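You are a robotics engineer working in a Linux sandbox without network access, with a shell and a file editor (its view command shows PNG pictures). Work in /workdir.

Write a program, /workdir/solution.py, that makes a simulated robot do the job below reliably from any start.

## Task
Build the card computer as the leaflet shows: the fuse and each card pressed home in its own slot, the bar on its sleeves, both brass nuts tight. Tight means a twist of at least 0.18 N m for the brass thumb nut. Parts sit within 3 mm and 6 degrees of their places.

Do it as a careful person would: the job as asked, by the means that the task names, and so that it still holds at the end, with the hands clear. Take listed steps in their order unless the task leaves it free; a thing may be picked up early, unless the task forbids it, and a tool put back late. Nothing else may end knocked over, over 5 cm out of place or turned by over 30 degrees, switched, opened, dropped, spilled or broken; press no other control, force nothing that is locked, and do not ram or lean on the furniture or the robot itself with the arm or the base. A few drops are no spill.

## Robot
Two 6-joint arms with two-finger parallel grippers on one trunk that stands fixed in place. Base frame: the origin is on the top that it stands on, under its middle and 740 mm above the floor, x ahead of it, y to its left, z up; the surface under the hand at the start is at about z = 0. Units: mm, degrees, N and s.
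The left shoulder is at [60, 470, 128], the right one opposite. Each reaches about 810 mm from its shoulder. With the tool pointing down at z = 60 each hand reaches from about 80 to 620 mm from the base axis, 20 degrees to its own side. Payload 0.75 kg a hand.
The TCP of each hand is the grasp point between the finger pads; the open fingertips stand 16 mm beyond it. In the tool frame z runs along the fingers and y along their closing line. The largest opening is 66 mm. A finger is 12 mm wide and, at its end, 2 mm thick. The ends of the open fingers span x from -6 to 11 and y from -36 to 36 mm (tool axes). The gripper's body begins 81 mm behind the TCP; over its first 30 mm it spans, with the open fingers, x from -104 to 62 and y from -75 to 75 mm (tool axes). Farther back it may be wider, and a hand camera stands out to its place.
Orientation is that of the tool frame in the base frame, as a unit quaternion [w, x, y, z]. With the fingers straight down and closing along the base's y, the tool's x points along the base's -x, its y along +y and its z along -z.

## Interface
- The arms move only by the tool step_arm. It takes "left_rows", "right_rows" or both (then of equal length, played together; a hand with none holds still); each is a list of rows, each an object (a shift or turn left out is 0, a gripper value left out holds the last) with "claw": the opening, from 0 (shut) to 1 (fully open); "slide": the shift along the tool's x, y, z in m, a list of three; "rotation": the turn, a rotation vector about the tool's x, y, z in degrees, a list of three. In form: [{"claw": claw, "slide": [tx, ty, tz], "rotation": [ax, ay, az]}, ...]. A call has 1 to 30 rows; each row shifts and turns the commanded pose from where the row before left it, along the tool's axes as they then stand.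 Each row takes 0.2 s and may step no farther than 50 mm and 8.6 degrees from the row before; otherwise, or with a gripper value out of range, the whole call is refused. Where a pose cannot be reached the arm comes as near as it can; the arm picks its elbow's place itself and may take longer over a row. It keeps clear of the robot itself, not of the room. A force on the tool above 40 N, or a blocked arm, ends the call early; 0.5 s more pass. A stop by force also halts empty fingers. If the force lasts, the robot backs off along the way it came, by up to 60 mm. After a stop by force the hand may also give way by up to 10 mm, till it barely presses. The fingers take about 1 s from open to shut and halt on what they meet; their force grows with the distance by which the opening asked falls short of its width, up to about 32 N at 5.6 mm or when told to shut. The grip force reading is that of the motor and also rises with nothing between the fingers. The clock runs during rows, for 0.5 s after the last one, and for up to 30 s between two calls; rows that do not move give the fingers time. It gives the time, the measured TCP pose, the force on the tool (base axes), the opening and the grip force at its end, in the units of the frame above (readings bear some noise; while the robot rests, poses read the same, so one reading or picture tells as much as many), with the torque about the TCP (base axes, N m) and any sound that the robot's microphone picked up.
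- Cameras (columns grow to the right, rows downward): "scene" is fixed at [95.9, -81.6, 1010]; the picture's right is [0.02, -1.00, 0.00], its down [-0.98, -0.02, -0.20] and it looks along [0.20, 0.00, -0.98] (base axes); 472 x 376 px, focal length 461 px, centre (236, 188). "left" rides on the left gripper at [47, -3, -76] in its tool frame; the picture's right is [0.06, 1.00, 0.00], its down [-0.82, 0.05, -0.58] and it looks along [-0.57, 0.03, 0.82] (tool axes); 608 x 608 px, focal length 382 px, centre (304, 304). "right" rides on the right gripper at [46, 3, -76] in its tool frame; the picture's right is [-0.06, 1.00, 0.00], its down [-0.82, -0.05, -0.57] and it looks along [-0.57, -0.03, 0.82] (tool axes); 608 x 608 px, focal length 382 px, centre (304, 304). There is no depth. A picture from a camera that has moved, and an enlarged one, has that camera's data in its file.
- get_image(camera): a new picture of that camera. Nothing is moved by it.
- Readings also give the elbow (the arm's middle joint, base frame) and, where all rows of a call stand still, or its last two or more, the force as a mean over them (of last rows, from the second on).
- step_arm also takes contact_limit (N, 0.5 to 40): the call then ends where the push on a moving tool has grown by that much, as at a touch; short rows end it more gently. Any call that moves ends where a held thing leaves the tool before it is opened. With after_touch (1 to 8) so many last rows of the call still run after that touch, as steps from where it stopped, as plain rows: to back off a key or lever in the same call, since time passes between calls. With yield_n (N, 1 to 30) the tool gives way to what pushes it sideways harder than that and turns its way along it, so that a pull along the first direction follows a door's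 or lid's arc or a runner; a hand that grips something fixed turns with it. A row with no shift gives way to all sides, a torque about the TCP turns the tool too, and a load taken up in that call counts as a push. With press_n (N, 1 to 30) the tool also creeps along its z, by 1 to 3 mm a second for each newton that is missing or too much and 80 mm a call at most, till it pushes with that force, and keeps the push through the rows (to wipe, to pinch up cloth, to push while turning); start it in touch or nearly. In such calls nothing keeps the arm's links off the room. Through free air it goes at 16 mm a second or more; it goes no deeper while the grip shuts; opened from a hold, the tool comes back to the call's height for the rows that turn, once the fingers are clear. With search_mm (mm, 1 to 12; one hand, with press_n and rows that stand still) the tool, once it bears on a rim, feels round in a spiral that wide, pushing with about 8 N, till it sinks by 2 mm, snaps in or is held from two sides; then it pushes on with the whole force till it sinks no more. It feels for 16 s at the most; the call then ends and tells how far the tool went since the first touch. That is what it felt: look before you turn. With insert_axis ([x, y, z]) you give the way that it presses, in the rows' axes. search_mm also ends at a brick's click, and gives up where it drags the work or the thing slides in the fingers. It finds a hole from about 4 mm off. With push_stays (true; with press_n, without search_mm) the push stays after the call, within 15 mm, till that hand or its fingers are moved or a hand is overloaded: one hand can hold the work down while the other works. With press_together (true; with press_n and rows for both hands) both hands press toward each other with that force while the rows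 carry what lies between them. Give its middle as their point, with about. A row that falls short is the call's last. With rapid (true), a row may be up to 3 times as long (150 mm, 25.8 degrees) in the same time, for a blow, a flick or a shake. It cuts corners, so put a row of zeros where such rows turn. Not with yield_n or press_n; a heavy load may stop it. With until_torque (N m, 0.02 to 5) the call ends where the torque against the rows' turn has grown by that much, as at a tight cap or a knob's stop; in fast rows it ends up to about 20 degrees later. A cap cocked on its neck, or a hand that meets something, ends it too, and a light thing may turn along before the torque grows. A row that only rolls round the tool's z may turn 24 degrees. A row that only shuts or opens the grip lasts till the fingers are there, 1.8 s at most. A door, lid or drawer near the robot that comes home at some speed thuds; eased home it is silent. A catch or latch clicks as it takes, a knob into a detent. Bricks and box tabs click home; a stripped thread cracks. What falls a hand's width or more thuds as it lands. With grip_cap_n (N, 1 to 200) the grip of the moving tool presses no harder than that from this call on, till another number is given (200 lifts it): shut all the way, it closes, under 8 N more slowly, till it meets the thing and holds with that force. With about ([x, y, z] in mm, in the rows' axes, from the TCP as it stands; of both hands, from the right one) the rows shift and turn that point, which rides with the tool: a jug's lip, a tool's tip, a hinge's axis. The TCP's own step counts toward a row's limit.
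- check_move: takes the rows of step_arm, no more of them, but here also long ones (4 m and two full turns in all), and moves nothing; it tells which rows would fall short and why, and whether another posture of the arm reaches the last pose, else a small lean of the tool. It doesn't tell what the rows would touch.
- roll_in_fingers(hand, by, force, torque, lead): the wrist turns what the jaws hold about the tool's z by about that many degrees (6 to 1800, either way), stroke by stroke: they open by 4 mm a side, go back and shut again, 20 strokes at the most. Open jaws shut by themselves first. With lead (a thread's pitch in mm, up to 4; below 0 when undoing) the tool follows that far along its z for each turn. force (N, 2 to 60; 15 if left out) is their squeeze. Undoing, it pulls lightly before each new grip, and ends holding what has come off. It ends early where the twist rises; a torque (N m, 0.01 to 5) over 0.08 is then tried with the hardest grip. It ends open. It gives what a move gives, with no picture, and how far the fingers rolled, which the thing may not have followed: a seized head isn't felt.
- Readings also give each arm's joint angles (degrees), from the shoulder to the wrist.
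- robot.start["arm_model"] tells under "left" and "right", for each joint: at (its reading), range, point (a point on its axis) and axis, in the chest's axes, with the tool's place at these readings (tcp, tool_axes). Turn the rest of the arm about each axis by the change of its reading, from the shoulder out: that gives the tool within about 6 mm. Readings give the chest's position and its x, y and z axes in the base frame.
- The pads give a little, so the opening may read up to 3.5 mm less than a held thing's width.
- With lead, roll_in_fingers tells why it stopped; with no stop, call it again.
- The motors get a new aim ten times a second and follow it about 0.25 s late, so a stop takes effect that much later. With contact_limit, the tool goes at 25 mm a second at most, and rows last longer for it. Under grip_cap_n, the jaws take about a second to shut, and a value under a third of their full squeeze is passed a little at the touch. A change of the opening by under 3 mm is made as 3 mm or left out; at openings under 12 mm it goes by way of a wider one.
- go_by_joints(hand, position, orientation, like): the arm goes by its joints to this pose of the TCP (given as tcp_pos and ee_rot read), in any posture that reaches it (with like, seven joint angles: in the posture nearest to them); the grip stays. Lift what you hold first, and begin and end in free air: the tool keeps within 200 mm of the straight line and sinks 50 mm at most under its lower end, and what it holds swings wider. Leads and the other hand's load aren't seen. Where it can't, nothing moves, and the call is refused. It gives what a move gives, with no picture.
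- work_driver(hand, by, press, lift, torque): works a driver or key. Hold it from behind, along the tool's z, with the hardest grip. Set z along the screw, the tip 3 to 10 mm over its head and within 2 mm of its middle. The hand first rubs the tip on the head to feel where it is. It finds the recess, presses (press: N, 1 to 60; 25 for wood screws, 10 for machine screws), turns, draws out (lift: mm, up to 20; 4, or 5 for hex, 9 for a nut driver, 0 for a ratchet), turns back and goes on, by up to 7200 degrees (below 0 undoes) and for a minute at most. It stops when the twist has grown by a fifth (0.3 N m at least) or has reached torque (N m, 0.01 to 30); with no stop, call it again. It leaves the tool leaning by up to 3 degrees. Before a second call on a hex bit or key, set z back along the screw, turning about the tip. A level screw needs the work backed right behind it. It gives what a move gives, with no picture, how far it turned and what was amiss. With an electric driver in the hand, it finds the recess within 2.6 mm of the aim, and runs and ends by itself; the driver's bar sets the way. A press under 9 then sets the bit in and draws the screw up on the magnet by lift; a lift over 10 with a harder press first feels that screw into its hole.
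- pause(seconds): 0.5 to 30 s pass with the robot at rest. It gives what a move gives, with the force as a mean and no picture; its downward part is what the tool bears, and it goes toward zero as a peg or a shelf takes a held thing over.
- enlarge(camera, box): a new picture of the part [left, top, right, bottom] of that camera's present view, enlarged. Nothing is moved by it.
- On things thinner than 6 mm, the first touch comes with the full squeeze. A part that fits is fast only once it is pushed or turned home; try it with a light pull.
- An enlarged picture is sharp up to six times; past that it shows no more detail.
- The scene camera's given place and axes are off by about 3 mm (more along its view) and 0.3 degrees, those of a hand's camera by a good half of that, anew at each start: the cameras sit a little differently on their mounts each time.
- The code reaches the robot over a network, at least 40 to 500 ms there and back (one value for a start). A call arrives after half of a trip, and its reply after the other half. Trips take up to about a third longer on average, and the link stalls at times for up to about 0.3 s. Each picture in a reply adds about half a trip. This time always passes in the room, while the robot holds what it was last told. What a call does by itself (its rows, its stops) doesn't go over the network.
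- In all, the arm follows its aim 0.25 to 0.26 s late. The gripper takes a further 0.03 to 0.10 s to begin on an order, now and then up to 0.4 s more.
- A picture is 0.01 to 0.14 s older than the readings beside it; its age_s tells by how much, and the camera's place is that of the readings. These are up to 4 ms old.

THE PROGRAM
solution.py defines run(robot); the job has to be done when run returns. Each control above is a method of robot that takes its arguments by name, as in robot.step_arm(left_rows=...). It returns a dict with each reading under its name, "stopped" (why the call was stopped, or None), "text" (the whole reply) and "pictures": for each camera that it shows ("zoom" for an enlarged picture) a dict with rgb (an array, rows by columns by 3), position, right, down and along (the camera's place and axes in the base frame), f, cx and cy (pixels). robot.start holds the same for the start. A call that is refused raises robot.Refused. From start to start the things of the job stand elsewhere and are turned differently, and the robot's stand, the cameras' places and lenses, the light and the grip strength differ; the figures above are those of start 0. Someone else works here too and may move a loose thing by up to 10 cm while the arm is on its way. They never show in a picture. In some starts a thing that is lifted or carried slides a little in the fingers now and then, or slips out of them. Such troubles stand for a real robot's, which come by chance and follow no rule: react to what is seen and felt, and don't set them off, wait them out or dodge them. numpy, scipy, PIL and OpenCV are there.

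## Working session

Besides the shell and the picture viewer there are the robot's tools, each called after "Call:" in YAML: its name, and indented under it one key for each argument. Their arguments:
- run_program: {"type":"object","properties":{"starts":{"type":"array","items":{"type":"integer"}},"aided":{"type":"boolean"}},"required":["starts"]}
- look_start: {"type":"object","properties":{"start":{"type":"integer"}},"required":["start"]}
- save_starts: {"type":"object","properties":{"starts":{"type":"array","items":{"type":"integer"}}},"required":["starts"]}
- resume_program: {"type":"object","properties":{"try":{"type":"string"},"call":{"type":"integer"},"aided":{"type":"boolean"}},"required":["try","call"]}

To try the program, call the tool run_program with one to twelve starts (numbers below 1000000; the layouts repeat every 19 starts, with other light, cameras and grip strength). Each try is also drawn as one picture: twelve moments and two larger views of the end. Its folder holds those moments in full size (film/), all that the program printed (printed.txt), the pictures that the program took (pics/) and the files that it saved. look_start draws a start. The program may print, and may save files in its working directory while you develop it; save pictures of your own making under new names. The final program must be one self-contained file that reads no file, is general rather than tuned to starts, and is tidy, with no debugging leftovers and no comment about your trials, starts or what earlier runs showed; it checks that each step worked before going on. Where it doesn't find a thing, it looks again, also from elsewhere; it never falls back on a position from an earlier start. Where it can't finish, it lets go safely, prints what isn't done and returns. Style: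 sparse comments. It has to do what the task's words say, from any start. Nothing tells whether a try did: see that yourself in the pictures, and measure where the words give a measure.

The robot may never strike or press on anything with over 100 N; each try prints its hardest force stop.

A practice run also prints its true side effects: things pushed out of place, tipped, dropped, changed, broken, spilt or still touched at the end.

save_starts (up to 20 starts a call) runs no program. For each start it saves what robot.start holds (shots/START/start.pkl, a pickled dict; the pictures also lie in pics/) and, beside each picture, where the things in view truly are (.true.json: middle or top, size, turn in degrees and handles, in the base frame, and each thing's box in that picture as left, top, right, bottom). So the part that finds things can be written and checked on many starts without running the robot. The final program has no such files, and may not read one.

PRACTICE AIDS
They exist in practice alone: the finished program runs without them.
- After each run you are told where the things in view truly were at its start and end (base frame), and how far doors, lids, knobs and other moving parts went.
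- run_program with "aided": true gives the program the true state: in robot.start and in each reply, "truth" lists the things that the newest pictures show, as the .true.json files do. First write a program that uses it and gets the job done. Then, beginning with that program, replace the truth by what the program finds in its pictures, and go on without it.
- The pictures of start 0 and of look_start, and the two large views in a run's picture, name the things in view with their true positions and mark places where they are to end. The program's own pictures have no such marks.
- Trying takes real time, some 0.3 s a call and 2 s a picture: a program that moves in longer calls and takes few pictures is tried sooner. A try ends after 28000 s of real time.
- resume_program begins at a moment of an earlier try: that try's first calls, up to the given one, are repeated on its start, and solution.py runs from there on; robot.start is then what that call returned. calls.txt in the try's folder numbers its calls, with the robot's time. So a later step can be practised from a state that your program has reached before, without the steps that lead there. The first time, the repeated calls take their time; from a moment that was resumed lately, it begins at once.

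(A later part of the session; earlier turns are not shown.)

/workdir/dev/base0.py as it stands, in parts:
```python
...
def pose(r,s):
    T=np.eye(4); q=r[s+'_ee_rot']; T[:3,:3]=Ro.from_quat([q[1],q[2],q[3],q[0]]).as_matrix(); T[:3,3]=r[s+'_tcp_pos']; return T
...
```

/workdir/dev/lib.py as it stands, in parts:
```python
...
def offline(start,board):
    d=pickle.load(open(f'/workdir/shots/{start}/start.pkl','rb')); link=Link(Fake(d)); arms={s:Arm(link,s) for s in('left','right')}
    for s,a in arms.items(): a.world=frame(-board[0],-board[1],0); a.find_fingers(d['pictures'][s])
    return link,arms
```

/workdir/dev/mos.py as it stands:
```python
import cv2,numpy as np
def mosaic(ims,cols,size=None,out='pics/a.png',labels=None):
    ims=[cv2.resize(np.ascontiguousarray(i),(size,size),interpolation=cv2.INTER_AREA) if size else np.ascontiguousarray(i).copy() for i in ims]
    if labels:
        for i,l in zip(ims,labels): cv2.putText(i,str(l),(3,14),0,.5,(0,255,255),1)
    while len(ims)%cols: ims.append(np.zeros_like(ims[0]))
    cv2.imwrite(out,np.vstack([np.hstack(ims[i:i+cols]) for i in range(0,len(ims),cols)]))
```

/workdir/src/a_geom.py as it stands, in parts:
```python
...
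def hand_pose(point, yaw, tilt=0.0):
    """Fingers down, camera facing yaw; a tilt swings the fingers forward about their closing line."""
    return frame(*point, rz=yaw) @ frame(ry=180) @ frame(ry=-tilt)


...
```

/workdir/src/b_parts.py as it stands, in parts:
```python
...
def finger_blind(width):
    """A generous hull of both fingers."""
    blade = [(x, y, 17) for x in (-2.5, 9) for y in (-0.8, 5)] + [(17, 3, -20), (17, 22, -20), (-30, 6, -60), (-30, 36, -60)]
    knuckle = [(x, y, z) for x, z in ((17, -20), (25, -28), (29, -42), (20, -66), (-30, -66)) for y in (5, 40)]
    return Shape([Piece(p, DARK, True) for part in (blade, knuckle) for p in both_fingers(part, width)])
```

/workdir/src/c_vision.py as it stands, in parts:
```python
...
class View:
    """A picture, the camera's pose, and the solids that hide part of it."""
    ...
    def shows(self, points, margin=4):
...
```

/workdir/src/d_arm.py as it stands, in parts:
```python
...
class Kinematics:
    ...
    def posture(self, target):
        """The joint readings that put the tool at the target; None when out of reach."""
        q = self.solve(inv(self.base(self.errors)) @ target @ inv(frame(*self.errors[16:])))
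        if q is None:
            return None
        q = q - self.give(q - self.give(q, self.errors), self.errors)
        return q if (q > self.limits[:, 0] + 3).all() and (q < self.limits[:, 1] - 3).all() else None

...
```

View /workdir/pics/a.png

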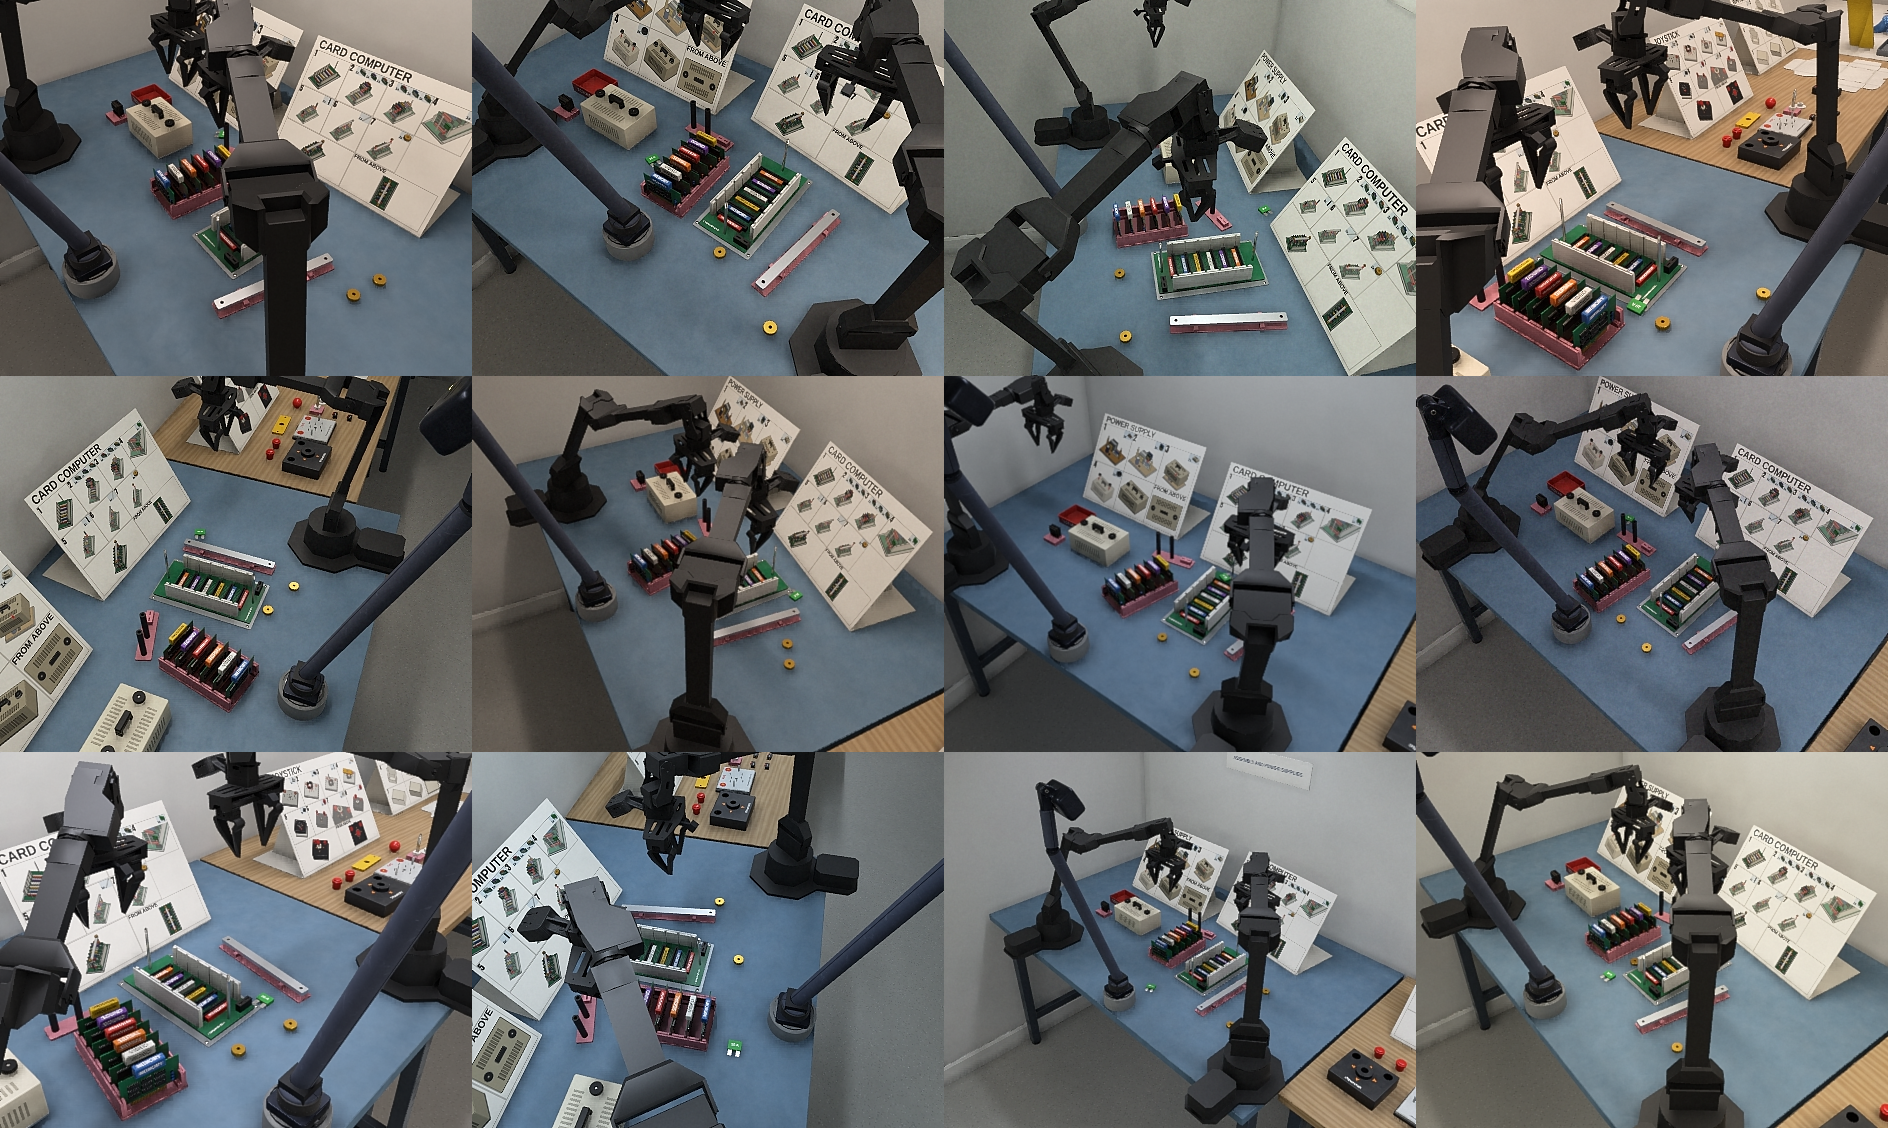

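```bash
cd /workdir/dev && cat > cover.py <<'E'
from lib import *
link,arms=offline(1,(0,0)); p=link.state['pictures']['right']
S={'right':[(290,-430,270,70,-8),(140,-400,270,45,-8),(130,-230,270,10,-5),(250,-130,270,45,0)],'left':[(330,400,270,-75,-5),(170,300,270,-45,-8),(190,140,270,-60,-8)]}
g=np.stack(np.meshgrid(np.arange(600,-60,-4.),np.arange(450,-520,-4.),0,indexing='ij'),-1)[:,:,0]; P=g.reshape(-1,3); ims=[]; tot=0
for s in S:
    a=arms[s]
    for x,y,z,yaw,t in S[s]:
        T=hand_pose((x,y,z),yaw,t); v=View(p,T@a.mount,[(finger_blind(66),inv(a.mount))]); d=P-v.pose[:3,3]
        ok=v.shows(P,10)&(norm(d[:,:2],axis=1)<1.1*-d[:,2]); print(s,a.posture(T)); tot=tot+ok; ims.append(ok*200)
ims.append(np.minimum(tot*70,255)); LL=pickle.load(open('layouts.pkl','rb'))
ims=[np.dstack([i.reshape(g.shape[:2]).astype(np.uint8)]*3) for i in ims]
for l in LL.values():
    for k,c in (('green blade fuse',(0,255,0)),('brass thumb nut',(0,200,255)),('spacer sleeve',(255,0,0)),('holding bar',(255,0,255)),('processor card',(0,0,255))):
        for t in l[k]:
            for im in ims: cv2.circle(im,(int((450-t['centre'][1])/4),int((600-t['centre'][0])/4)),1,c,-1)
mosaic([cv2.resize(i,None,fx=1.5,fy=1.5) for i in ims],4,out='../pics/a.png')
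E
python3 cover.py
```

```text
right [ 15.5  -20.43 103.14  -6.62 101.92 -55.64]
right [ 42.02 -41.81 117.01  -0.42 112.84  -3.15]
right [ 70.24 -18.58 101.34   4.44  99.74  60.85]
right [60.8   6.7  73.53  0.03 99.82 15.76]
left [ 17.52 -13.09  96.31  -4.27  99.49 -58.13]
left [ 55.59 -23.96 105.99   1.53 105.87  10.86]
left [ 67.85   5.05  76.07   1.14 106.85   8.06]
```

View /workdir/pics/a.png

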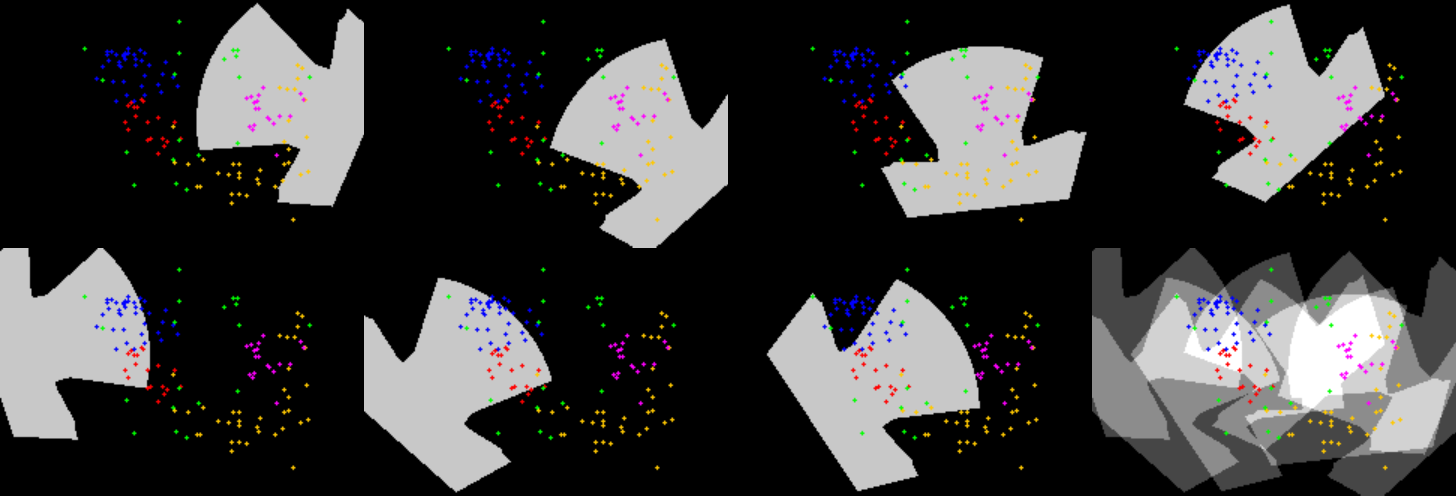

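```bash
cd /workdir; ls; ls src dev runs; cat dev/build.sh; cat src/a_geom.py src/b_parts.py
```

```text
__pycache__
dev
pics
runs
shots
solution.py
src
start0
dev:
b2.py
base0.py
board1.pkl
board2.pkl
board_fit.py
boards.pkl
build.sh
cal15.pkl
cal4.pkl
cal7.pkl
coarse.py
col.py
cover.py
e1.py
e2.py
e3.py
e4.py
e5.py
e6.py
fit.py
layouts.pkl
lib.py
m_finger.py
m_parts.py
m_parts2.py
m_parts3.py
m_parts4.py
measure.py
mos.py
mp.py
r6.py
r6b.py
reach.py
sfm.py
t1.py
t2.py
t3.py
t4.py
v1.py
v2.py
views6.py

runs:
002_start1
003_start1
004_start1
006_start1
007_start15
007_start4
007_start7
008_start1
009_start1
010_start2
010_start6
011_start2

src:
a_geom.py
b_parts.py
c_vision.py
d_arm.py
#!/bin/bash
# build.sh [extra files] : concatenates src/*.py (minus z_*) and extras into solution.py
cd /workdir; cat src/*.py "$@" > solution.py; python3 -m py_compile solution.py
"""Builds the card computer: cards, fuse, sleeves, bar and nuts, in the leaflet's order.

All poses are 4x4 matrices in the frame of the computer's base plate (mm, degrees): x runs from the
processor slot to the serial slot and z = 0 is the bench. The hand cameras are located by fitting
edge models to their pictures, and the same fits keep correcting the arms' readings.
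"""
import itertools

import cv2
import numpy as np
from numpy.linalg import inv, norm
from scipy.spatial import ConvexHull
from scipy.spatial.transform import Rotation

UP = np.array([0.0, 0.0, 1.0])


class Trouble(Exception):
    pass


# ---------------------------------------------------------------- poses

def frame(x=0.0, y=0.0, z=0.0, rx=0.0, ry=0.0, rz=0.0):
    T = np.eye(4)
    T[:3, :3] = cv2.Rodrigues(np.radians([rx, ry, rz]))[0]
    T[:3, 3] = x, y, z
    return T


def with_axes(point, axes):
    T = frame(*point)
    T[:3, :3] = Rotation.from_matrix(np.transpose(axes)).as_matrix()
    return T


def turn_of(R):
    return Rotation.from_matrix(R[:3, :3]).as_rotvec(degrees=True)


def gap(A, B):
    """Shift and turn that take pose A to pose B."""
    return np.r_[B[:3, 3] - A[:3, 3], turn_of(B[:3, :3] @ A[:3, :3].T)]


def moved(T, change):
    out = frame(0, 0, 0, *np.r_[change, 0, 0, 0][3:6]) @ T
    out[:3, 3] = T[:3, 3] + change[:3]
    return out


def raised(T, dz):
    return moved(T, [0, 0, dz])


def line(start, end, step, turn=6.0):
    change = gap(start, end)
    count = int(max(1, np.ceil(norm(change[:3]) / step), np.ceil(norm(change[3:]) / turn)))
    return [moved(start, change * (i + 1) / count) for i in range(count)]


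def apply(T, points):
    return np.asarray(points, float) @ T[:3, :3].T + T[:3, 3]


def heading(T):
    return np.degrees(np.arctan2(T[1, 0], T[0, 0]))


def lean(T):
    return np.degrees(np.arccos(np.clip(T[2, 2], -1, 1)))


def unit(v):
    return v / (norm(v, axis=-1, keepdims=True) + 1e-12)


def angle_about(axis, a, b):
    return np.degrees(np.arctan2(np.linalg.det([axis, a, b]), a @ b - (a @ axis) * (b @ axis)))


def hand_pose(point, yaw, tilt=0.0):
    """Fingers down, camera facing yaw; a tilt swings the fingers forward about their closing line."""
    return frame(*point, rz=yaw) @ frame(ry=180) @ frame(ry=-tilt)


# ---------------------------------------------------------------- solid models

class Piece:
    """A convex solid of one colour. Edges of a plain piece are not looked for."""

    def __init__(self, points, colour, plain=False):
        self.points = np.array(points, float)
        self.colour = colour
        hull = ConvexHull(self.points)
        faces = hull.equations
        self.planes = np.unique(faces.round(4) + 0.0, axis=0)
        self.edges = []
        for i, around in enumerate([] if plain else hull.neighbors):
            for k, j in enumerate(around):
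                if j > i and faces[i, :3] @ faces[j, :3] < 0.9999:
                    ends = self.points[np.delete(hull.simplices[i], k)]
                    self.edges.append(np.vstack([ends, faces[i, :3], faces[j, :3]]))


def box(xs, ys, zs, colour, plain=False):
    return Piece(list(itertools.product(xs, ys, zs)), colour, plain)


def cylinder(x, y, radius, zs, colour, plain=False, sides=24):
    a = np.linspace(0, 2 * np.pi, sides, endpoint=False)
    r = radius * 2 / (1 + np.cos(np.pi / sides))
    return Piece([(x + r * np.cos(t), y + r * np.sin(t), z) for t in a for z in zs], colour, plain)


class Shape:
    def __init__(self, pieces):
        self.pieces = pieces
        self.points = np.vstack([p.points for p in pieces])
        self.planes = np.vstack([p.planes for p in pieces]).astype(np.float32)
        counts = [len(p.planes) for p in pieces]
        self.first = np.cumsum([0] + counts[:-1])
        self.owner = np.repeat(np.arange(len(pieces)), counts)
        self.colours = np.array([p.colour for p in pieces], float)
        self.edges = np.array([e for p in pieces for e in p.edges]).reshape(-1, 4, 3)

    def cast(self, pose, origin, rays):
        """Distance to the solid along each ray, and the shaded colour there."""
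        back = inv(pose)
        slope = (rays @ back[:3, :3].T).astype(np.float32) @ self.planes[:, :3].T
        slope[np.abs(slope) < 1e-7] = 1e-7
        t = -(self.planes @ np.r_[apply(back, origin), 1]).astype(np.float32) / slope
        entering = np.where(slope < 0, t, -np.inf)
        enter = np.maximum.reduceat(entering, self.first, axis=1)
        leave = np.minimum.reduceat(np.where(slope > 0, t, np.inf), self.first, axis=1)
        enter[(enter > leave) | (enter < 0)] = np.inf
        piece = enter.argmin(1)
        face = np.where(self.owner == piece[:, None], entering, -np.inf).argmax(1)
        shade = 0.62 + 0.38 * (self.planes[face, :3] @ pose[2, :3])
        return enter.min(1), self.colours[piece] * shade[:, None]


# ---------------------------------------------------------------- the parts

BENCH, STEEL, GREEN, DARK, CREAM = (85, 112, 138), (180, 182, 184), (35, 100, 55), (42, 41, 41), (205, 203, 190)
PINK, BRASS, FUSE_GREEN = (165, 90, 105), (205, 155, 35), (40, 150, 50)
CARD_COLOURS = {"processor": (190, 50, 50), "memory": (45, 85, 160), "program": (180, 140, 30),
                "video": (205, 203, 190), "sound": (100, 60, 155), "serial": (220, 115, 40)}
SLOT_X = {name: 32.0 * (i - 2.5) for i, name in enumerate(CARD_COLOURS)}
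ROD_X, ROD_TOP, BOARD_TOP, GUIDE_TOP = 112.0, 109.5, 9.5, 52.0
SOCKET = np.array([-113.0, -42.0, 25.5])


def board_pieces():
    pieces = [box((-131.6, 131.6), (-71.6, 71.6), (0, 3), STEEL), box((-126, 126), (-60.1, 60.1), (7.9, BOARD_TOP), GREEN),
              box(SOCKET[0] + np.array([-5.2, 5.2]), SOCKET[1] + np.array([-16.7, 16.7]), (BOARD_TOP, SOCKET[2]), DARK)]
    for name, x in SLOT_X.items():
        pieces += [box((x - 4.85, x + 4.85), (-31.5, 42.2), (BOARD_TOP, 20.6), DARK),
                   box((x - 13.3, x - 4.85), (-23.8, 33.9), (BOARD_TOP, 20), CARD_COLOURS[name])]
    slots = list(SLOT_X.values())
    for s in (-1, 1):
        pieces.append(box((-92, 92), (51.5 * s, 55.1 * s), (BOARD_TOP, GUIDE_TOP), CREAM))
        pieces += [box((x - 1.1, x + 1.1), (46.7 * s, 51.5 * s), (BOARD_TOP, GUIDE_TOP - 5), (70, 70, 65), True) for x in slots]
        for a, b in zip([-93.1] + slots, slots + [93.1]):
            top = [(a + (3.1 if a > -90 else 1.1), GUIDE_TOP), (b - (3.1 if b < 90 else 1.1), GUIDE_TOP)]
            outline = top + [(x, z) for x in (a + 1.1, b - 1.1) for z in (BOARD_TOP, GUIDE_TOP - 4)]
            pieces.append(Piece([(x, y * s, z) for x, z in outline for y in (46.5, 51.5)], CREAM))
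        pieces.append(cylinder(ROD_X * s, 0, 3, (BOARD_TOP, ROD_TOP), (130, 135, 130), True, 8))
    return pieces


def both_fingers(points, width):
    return [np.array(points) * [1, s, 1] + [0, s * width / 2, 0] for s in (-1, 1)]


def finger_outline(width):
    """The fingers as their own camera sees them, with only their three sharp outlines as edges."""
    corners = [(-1.6, 0, 15.75), (7.55, 0, 15.75), (-21.75, 5.6, -40), (7.55, 4.65, 15.75), (15.05, 19.1, -20),
               (15.05, 3.6, -20), (-21.75, 27, -40), (-1.6, 4.65, 15.75)]
    fingers = both_fingers(corners, width)
    shape = Shape([Piece(p, DARK, True) for p in fingers])
    shape.edges = np.array([[p[a], p[b], (0.6, 0, -0.8), (-0.6, 0, 0.8)] for p in fingers for a, b in ((0, 1), (0, 2), (3, 4))])
    return shape


def finger_blind(width):
    """A generous hull of both fingers."""
    blade = [(x, y, 17) for x in (-2.5, 9) for y in (-0.8, 5)] + [(17, 3, -20), (17, 22, -20), (-30, 6, -60), (-30, 36, -60)]
    knuckle = [(x, y, z) for x, z in ((17, -20), (25, -28), (29, -42), (20, -66), (-30, -66)) for y in (5, 40)]
    return Shape([Piece(p, DARK, True) for part in (blade, knuckle) for p in both_fingers(part, width)])
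```

```bash
cd /workdir; cat src/c_vision.py src/d_arm.py
```

```text
# ---------------------------------------------------------------- fitting models to pictures

class View:
    """A picture, the camera's pose, and the solids that hide part of it."""

    def __init__(self, picture, pose, blinds=()):
        self.rgb = np.ascontiguousarray(picture["rgb"])
        self.tones = cv2.GaussianBlur(16 * np.sqrt(self.rgb.astype(np.float32)), (0, 0), 0.9)
        self.f = picture["f"]
        self.centre = np.array([picture["cx"], picture["cy"]]) - 0.5
        self.size = np.array(self.rgb.shape[1::-1])
        self.pose = pose
        self.blinds = list(blinds)

    def project(self, points):
        local = apply(inv(self.pose), points)
        depth = np.maximum(local[..., 2], 1e-3)
        return local[..., :2] / depth[..., None] * self.f + self.centre, depth

    def rays(self, pixels):
        flat = (pixels - self.centre) / self.f
        return unit(np.c_[flat, np.ones(len(flat))]) @ self.pose[:3, :3].T

    def shows(self, points, margin=4):
        pixels, depth = self.project(points)
        inside = (depth > 15) & (pixels > margin).all(1) & (pixels < self.size - margin).all(1)
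        for shape, place in self.blinds:
            sight = apply(inv(self.pose), points[inside])
            hit = shape.cast(place, np.zeros(3), unit(sight))[0]
            inside[inside] = hit > norm(sight, axis=1)
        return inside

    def render(self, scene, pixels):
        rays = self.rays(pixels)
        distance = np.full(len(rays), np.inf)
        colour = np.tile(np.array(BENCH, float), (len(rays), 1))
        for shape, pose in scene:
            d, c = shape.cast(pose, self.pose[:3, 3], rays)
            nearer = d < distance
            distance[nearer], colour[nearer] = d[nearer], c[nearer]
        return distance, colour

    def sample(self, image, pixels):
        pixels = pixels.astype(np.float32)
        return cv2.remap(image, pixels[..., 0], pixels[..., 1], cv2.INTER_LINEAR, borderMode=cv2.BORDER_REPLICATE)


def expected_edges(view, shape, pose, scene):
    """Points on the model's visible edges, with the colour step that each should show."""
    eye = view.pose[:3, 3]
    a, b = apply(pose, shape.edges[:, 0]), apply(pose, shape.edges[:, 1])
    normals = shape.edges[:, 2:] @ pose[:3, :3].T
    facing = (normals * (eye - a)[:, None]).sum(2) > 0
    crease = (normals[:, 0] * normals[:, 1]).sum(1) < 0.8
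    usable = np.where(crease, facing.any(1), facing[:, 0] != facing[:, 1])
    span = norm(np.cross(b - a, unit(eye - a)), axis=1) * view.f / norm(eye - (a + b) / 2, axis=1)
    count = np.where(usable, np.minimum(np.round(span / 6 + 0.25), 40), 0).astype(int)
    edge = np.repeat(np.arange(len(a)), count)
    rank = np.arange(len(edge)) - np.repeat(np.cumsum(count) - count, count)
    along = 0.05 + 0.9 * (rank + 0.5) / count[edge]
    points = a[edge] + (b - a)[edge] * along[:, None]
    keep = view.shows(points)
    edge, along, points = edge[keep], along[keep], points[keep]
    pixels = view.project(points)[0]
    tangent = unit(view.project(points + 0.1 * unit(b - a)[edge])[0] - pixels)
    across = tangent[:, ::-1] * [-1, 1]
    distance, colour = view.render([(shape, pose)] + scene, np.vstack([pixels + 1.2 * across, pixels - 1.2 * across]))
    distance, tones = distance.reshape(2, -1), 16 * np.sqrt(colour).reshape(2, -1, 3)
    own = norm(points - eye, axis=1)
    step = tones[0] - tones[1]
    keep = (distance.min(0) > own - 2.5 - 0.015 * own) & (norm(step, axis=1) > 24)
    return edge[keep], along[keep], points[keep], across[keep], unit(step[keep])


def edge_candidates(view, points, across, step, reach):
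    """Offsets (px) and strengths of the best matching steps across each expected edge."""
    pixels, depth = view.project(points)
    limit = np.maximum(reach * view.f / depth, 2.5)
    half = min(int(limit.max()) + 3, 120)
    offsets = np.arange(-half, half + 1.0)
    line = pixels[:, None] + across[:, None] * offsets[:, None]
    side = across[:, None, ::-1] * [1.5, -1.5]
    profile = sum(view.sample(view.tones, line + k * side) for k in (-1, 0, 1)) / 3
    change = (profile[:, 2:] - profile[:, :-2]) / 2
    response = (change * step[:, None]).sum(2)
    left, mid, right = response[:, :-2], response[:, 1:-1], response[:, 2:]
    likeness = mid / (norm(change[:, 1:-1], axis=2) + 1e-6)
    peak = (mid >= left) & (mid > right) & (mid > 2.5) & (np.abs(offsets[2:-2]) < limit[:, None])
    strength = np.where(peak, likeness ** 2 * mid / (np.abs(mid) + 10), 0)
    exact = offsets[2:-2] + np.where(peak, 0.5 * (left - right) / np.minimum(left - 2 * mid + right, -1e-6), 0)
    best = np.argsort(-strength, axis=1)[:, :5]
    return np.take_along_axis(exact, best, 1), np.take_along_axis(strength, best, 1)


class Fit:
    def __init__(self, pose, score=0.0, count=0, information=None):
        self.pose, self.score, self.count, self.information = pose, score, count, information


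def fit_model(shape, guess, views, scene, spread, pivot=None, reach=6.0):
    """Moves the model from the guess until its edges lie on those in the pictures.

    spread is the guess's standard deviation along and about the axes of the pivot, or its covariance.
    The score is the share of the expected edges that were found.
    """
    pivot = guess if pivot is None else pivot
    prior = inv(spread if np.ndim(spread) == 2 else np.diag(np.square(np.array(spread, float))))
    x = np.zeros(6)

    def posed(state):
        return pivot @ frame(*state) @ inv(pivot) @ guess

    stages = [reach] + [r for r in (7.0, 3.0, 1.5) if r < 0.8 * reach] + [1.2]
    for stage, radius in enumerate(stages):
        pose, rows = posed(x), []
        for view in views:
            edge, _, points, across, step = expected_edges(view, shape, pose, scene)
            if len(edge) < 3:
                continue
            pixels, depth = view.project(points)
            shifted = [view.project(apply(posed(x + d) @ inv(pose), points))[0] for d in 0.01 * np.eye(6)]
            slope = np.stack([((s - pixels) * across).sum(1) / 0.01 for s in shifted], 1)
            found, strength = edge_candidates(view, points, across, step, radius)
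            scale = depth / view.f
            weight = 1 / ((0.6 * scale) ** 2 + 0.15 ** 2 * np.bincount(edge)[edge])
            rows.append((slope * scale[:, None], found * scale[:, None], strength, scale, weight))
        if sum(len(r[0]) for r in rows) < 12:
            return Fit(guess)
        J, found, strength, scale, weight = (np.concatenate(c) for c in zip(*rows))

        def support(dx, blur):
            miss = found - (J @ dx)[:, None]
            return strength * np.exp(-0.5 * (miss / np.maximum(blur, 0.8 * scale)[:, None]) ** 2)

        dx = np.zeros(6)
        if stage == 0:
            sideways = pivot[:3, :3].T @ views[0].pose[:3, :2]
            grid = np.linspace(-0.8 * radius, 0.8 * radius, 13)
            trials = [np.r_[sideways @ g, 0, 0, 0] for g in itertools.product(grid, grid)]
            dx = max(trials, key=lambda d: support(d, radius / 9).max(1) @ np.sqrt(weight) * np.exp(-0.5 * (d @ d) / radius ** 2))
        for blur in np.geomspace(radius / 4, radius / 8, 6):
            share = support(dx, blur)
            share /= share.sum(1, keepdims=True) + 0.08
            w = share.sum(1) * weight
            information = J.T @ (J * w[:, None])
            dx = np.linalg.solve(information + prior, J.T @ ((share * found).sum(1) * weight) - prior @ x)
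        x = x + dx
    near = np.abs(found - (J @ dx)[:, None]) < np.maximum(0.45, 1.3 * scale)[:, None]
    return Fit(posed(x), (near & (strength > 0.15)).any(1).mean(), len(J), information)



# ---------------------------------------------------------------- the arms

class Link:
    """The connection to the robot, with its latest readings."""

    def __init__(self, robot):
        self.robot = robot
        self.state = dict(robot.start)

    def call(self, control, **arguments):
        reply = getattr(self.robot, control)(**arguments)
        self.state.update(reply)
        return reply

    def picture(self, camera, window=None):
        if window is None:
            return self.call("get_image", camera=camera)["pictures"][camera]
        return self.call("enlarge", camera=camera, box=window)["pictures"]["zoom"]


def camera_pose(picture):
    return with_axes(picture["position"], [picture[k] for k in ("right", "down", "along")])


class Kinematics:
    """One arm's geometry. A Kalman filter learns how its readings err: joint offsets, sag, base and camera mount."""

    PRIOR = np.r_[1, 1, 1, 2.5, 2.5, 3, 2, 2.5, 4, 4, 8, 8, 4, 0.5, 0.5, 1, 0.2, 0.2, 0.3, 0.2, 0.2, 0.2]
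    SCATTER = np.diag(np.square([0.3, 0.3, 0.3, 0.07, 0.07, 0.07]))

    def __init__(self, state, side):
        model = state["arm_model"][side]
        self.used = [i for i, axis in enumerate(model["axis"]) if norm(axis) > 0.5]
        chest = with_axes(state["chest position"], state["chest axes"])
        self.zero = np.array(model["at"])[self.used]
        self.limits = np.array(model["range"])[self.used]
        self.pivots = apply(chest, np.array(model["point"])[self.used])
        self.axes = unit(np.array(model["axis"])[self.used]) @ chest[:3, :3].T
        self.rest = chest @ with_axes(model["tcp"], model["tool_axes"])
        self.wrist = apply(inv(self.rest), self.pivots[4])
        self.world = np.eye(4)
        self.errors = np.zeros(len(self.PRIOR))
        self.doubt = np.diag(np.square(self.PRIOR))

    def chain(self, q):
        """Tool pose, and the point and direction of each joint, in the robot's base frame."""
        T, points, axes = np.eye(4), [], []
        for point, axis, angle in zip(self.pivots, self.axes, q - self.zero):
            points.append(T[:3, :3] @ point + T[:3, 3])
            axes.append(T[:3, :3] @ axis)
            joint = frame(0, 0, 0, *(axis * angle))
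            joint[:3, 3] = point - joint[:3, :3] @ point
            T = T @ joint
        return T @ self.rest, np.array(points), np.array(axes)

    def solve(self, pose):
        """Joint angles for a pose in the base frame, elbow up and wrist bent down; None when out of reach."""
        axes, shoulder = self.axes, self.pivots[1]
        upper, fore = self.pivots[2] - shoulder, self.pivots[4] - self.pivots[2]
        wrist = apply(pose, self.wrist) - shoulder
        cosine = (wrist @ wrist - upper @ upper - fore @ fore) / (2 * norm(upper) * norm(fore))
        if abs(cosine) > 1:
            return None
        q = np.zeros(6)

        def turned(*joints):
            return np.linalg.multi_dot([np.eye(3)] + [frame(0, 0, 0, *(axes[j] * q[j]))[:3, :3] for j in joints])

        q[0] = angle_about(axes[0], np.cross(axes[1], UP), wrist)
        q[2] = np.degrees(np.arccos(cosine)) - angle_about(axes[2], upper, fore)
        q[1] = angle_about(axes[1], upper + turned(2) @ fore, wrist @ turned(0))
        left = turned(0, 1, 2).T @ pose[:3, :3] @ self.rest[:3, :3].T
        pointing = left @ self.rest[:3, 2]
        q[3] = angle_about(axes[3], self.rest[:3, 2], pointing)
        q[4] = angle_about(axes[4], self.rest[:3, 2], pointing @ turned(3))
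        q[5] = angle_about(axes[5], axes[4], left @ axes[4] @ turned(3, 4))
        return (q + self.zero + 180) % 360 - 180

    def give(self, q, errors):
        """How far each joint truly stands from its reading."""
        T, points, axes = self.chain(q)
        masses = np.array([points[1] + points[2], points[2] + points[4], 1.2 * points[4] + 0.8 * T[:3, 3]]) / 2
        load = [(masses[first:] - points[j]).sum(0) @ [axes[j, 1], -axes[j, 0], 0] for j, first in ((1, 0), (2, 1), (3, 2), (4, 2))]
        return errors[:6] + np.r_[0, errors[6:10] * load / 1200, 0]

    def base(self, errors):
        return self.world @ frame(*self.pivots[0]) @ frame(*errors[10:16]) @ frame(*-self.pivots[0])

    def corrected(self, q, reading, errors):
        bent = self.chain(q + self.give(q, errors))[0]
        return self.base(errors) @ bent @ inv(self.chain(q)[0]) @ reading @ frame(*errors[16:])

    def posture(self, target):
        """The joint readings that put the tool at the target; None when out of reach."""
        q = self.solve(inv(self.base(self.errors)) @ target @ inv(frame(*self.errors[16:])))
        if q is None:
            return None
        q = q - self.give(q - self.give(q, self.errors), self.errors)
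        return q if (q > self.limits[:, 0] + 3).all() and (q < self.limits[:, 1] - 3).all() else None

    def uncertainty(self, q, reading):
        """Sensitivity of the tool's pose (in its own axes) to the errors, and its covariance."""
        back = inv(self.corrected(q, reading, self.errors))
        trials = self.errors + 0.01 * np.eye(len(self.errors))
        H = np.array([gap(np.eye(4), back @ self.corrected(q, reading, e)) / 0.01 for e in trials]).T
        return H, H @ self.doubt @ H.T + self.SCATTER

    def learn(self, H, covariance, change, information):
        gain = self.doubt @ H.T @ inv(covariance)
        self.errors = self.errors + gain @ change
        self.doubt = self.doubt - gain @ (covariance - inv(inv(covariance) + information)) @ gain.T


class Arm(Kinematics):
    def __init__(self, link, side):
        super().__init__(link.state, side)
        self.link, self.side = link, side
        self.mount = inv(self.rest) @ camera_pose(link.state["pictures"][side])
        self.aim = self.reading()

    def value(self, name):
        return self.link.state[f"{self.side}_{name}"]

    def joints(self):
        return np.array(self.value("joint angles"))[self.used]

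    def width(self):
        return self.value("gripper_width")

    def reading(self):
        T = frame(*self.value("tcp_pos"))
        T[:3, :3] = Rotation.from_quat(np.roll(self.value("ee_rot"), -1)).as_matrix()
        return T

    def tool(self):
        return self.corrected(self.joints(), self.reading(), self.errors)

    def find_fingers(self, picture):
        """Corrects the camera's mount by where it sees the fingers."""
        fit = fit_model(finger_outline(self.width()), np.eye(4), [View(picture, self.mount)], [],
                        [2, 2, 3, 0.15, 0.15, 0.15], self.mount, 5)
        if fit.score > 0.8:
            self.mount = inv(fit.pose) @ self.mount
        return fit.score > 0.8

    def view(self, picture):
        return View(picture, self.tool() @ self.mount, [(finger_blind(self.width()), inv(self.mount))])

    def locate(self, view, landmark, scene):
        """Corrects the view, and later readings, by where the picture shows the fixed landmark."""
        H, covariance = self.uncertainty(self.joints(), self.reading())
        tool = view.pose @ inv(self.mount)
        lever = apply(inv(tool), np.zeros(3))
        spread = np.c_[np.eye(3), np.radians(np.cross(np.eye(3), lever)).T]
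        reach = np.clip(3 * np.sqrt(np.trace(spread @ covariance @ spread.T)), 2.5, 30)
        fit = fit_model(landmark, np.eye(4), [view], scene, covariance, tool, reach)
        change = gap(np.eye(4), inv(tool) @ inv(fit.pose) @ tool)
        if fit.score < 0.62 or fit.count < 60 or change @ inv(covariance) @ change > 60:
            return False
        self.learn(H, covariance, change, fit.information)
        view.pose = inv(fit.pose) @ view.pose
        return True

    def play(self, poses, rest=1, **options):
        """Commands a list of poses (as read). Returns why it stopped early, if it did."""
        poses = [T for a, b in zip([self.aim] + poses, poses) for T in line(a, b, 40, 8)]
        steps = [inv(a) @ b for a, b in zip([self.aim] + poses, poses)]
        rows = [{"slide": (s[:3, 3] / 1000).tolist(), "rotation": turn_of(s).tolist()} for s in steps] + [{}] * rest
        for first in range(0, len(rows), 30):
            stopped = self.link.call("step_arm", **{f"{self.side}_rows": rows[first:first + 30]}, **options)["stopped"]
            if stopped:
                self.aim = self.reading()
                return stopped
        self.aim = poses[-1] if poses else self.aim
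        return None
```

```bash
cd /workdir; cat dev/lib.py; cat dev/e6.py
```

```text
import glob,pickle,sys,time
for f in sorted(glob.glob('/workdir/src/*.py')): exec(compile(open(f).read(),f,'exec'))
from mos import mosaic
np.set_printoptions(precision=2,suppress=True,linewidth=170)
def cam_of(p):
    T=np.eye(4); T[:3,:3]=Rotation.from_matrix(np.array([p['right'],p['down'],p['along']]).T).as_matrix(); T[:3,3]=p['position']; return T
def tool_of(r,s):
    T=np.eye(4); q=r[s+'_ee_rot']; T[:3,:3]=Rotation.from_quat([q[1],q[2],q[3],q[0]]).as_matrix(); T[:3,3]=r[s+'_tcp_pos']; return T
def vec(T): return gap(np.eye(4),T)
def logview(p,W=np.eye(4)):
    C=cam_of(p); s=p['cam']
    return View(p,W@C,[(finger_blind(p['r'][s+'_gripper_width']),inv(C)@tool_of(p['r'],s))])
def overlay(view,items,scene=(),gamma=.8,blind=False):
    im=np.ascontiguousarray((255*(view.rgb[:,:,::-1]/255)**gamma).astype(np.uint8))
    if blind:
        g=np.mgrid[0:608:6,0:608:6].reshape(2,-1).T.astype(float); ok=view.shows(view.pose[:3,3]+view.rays(g)*300,-1)
        for u,v in g[~ok].astype(int): im[v,u]=(0,0,255)
    for k,(sh,T) in enumerate(items):
        e,_,P,ac,st=expected_edges(view,sh,T,[i for j,i in enumerate(items) if j!=k]+list(scene))
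        if not len(e): continue
        fo,s=edge_candidates(view,P,ac,st,1.2); px,d=view.project(P); good=((abs(fo)<np.maximum(.45*view.f/d,1.3)[:,None])&(s>.15)).any(1)
        for q,a,g in zip(px,ac,good):
            t=a[::-1]*[1,-1]*1.2; cv2.line(im,tuple(np.round((q-t)*16).astype(int)),tuple(np.round((q+t)*16).astype(int)),(0,255,255) if g else (255,0,255),1,cv2.LINE_AA,4)
    return im
class Fake:
    def __init__(s,start): s.start=start
def offline(start,board):
    d=pickle.load(open(f'/workdir/shots/{start}/start.pkl','rb')); link=Link(Fake(d)); arms={s:Arm(link,s) for s in('left','right')}
    for s,a in arms.items(): a.world=frame(-board[0],-board[1],0); a.find_fingers(d['pictures'][s])
    return link,arms
import pickle
np.set_printoptions(precision=1,suppress=True,linewidth=170)
def run(robot):
    link=Link(robot); a=Arm(link,'right'); l=Arm(link,'left'); out=[]
    l.play(line(l.aim,hand_pose([280,440,300],0,0),35))
    for k,(T,L) in enumerate(((hand_pose([228,-100,150],60,0),15),(hand_pose([452,-100,150],45,0),15),(hand_pose([340,-100,150],90,20),70),(hand_pose([420,-100,195],45,20),80),(hand_pose([260,40,170],90,25),70),(hand_pose([200,-200,150],180,-45),25))):
        tip=inv(T)@frame(*(T[:3,3]-[0,0,L]))
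        q0=a.joints(); q1=a.solve(raised(T,30)); n=int(abs(q1-q0).max()/5)+1
        a.play([moved(a.chain(q0+(q1-q0)*(i+1)/n)[0],[0,0,30*np.sin(np.pi*(i+1)/n)]) for i in range(n)])
        for mode in ([0],[6,6,3,0],[15,15,10,5,2,0],[20,20,10,0]):
            a.play(line(a.aim,moved(T,[20,-20,30]),20)+line(moved(T,[20,-20,30]),T,15)); bias=np.zeros(6); E=[]
            for i in range(7):
                e=gap(a.reading()@tip,T@tip); E.append(e)
                if i==6: break
                if i==0: bias+=.7*gap(a.reading(),T)
                else: bias[:3]+=np.array([.7,.7,.5])*e[:3]
                a.play([raised(moved(T,bias),h) for h in mode])
            for j in range(2):
                s=a.play(line(a.aim,raised(a.aim,-6),2),contact_limit=4); E.append(gap(a.reading()@tip,T@tip))
                if s: print('stop',k,s[:60])
            out.append((k,mode,np.array(E)))
    pickle.dump(out,open('out.pkl','wb')); print(link.state['time'])
```

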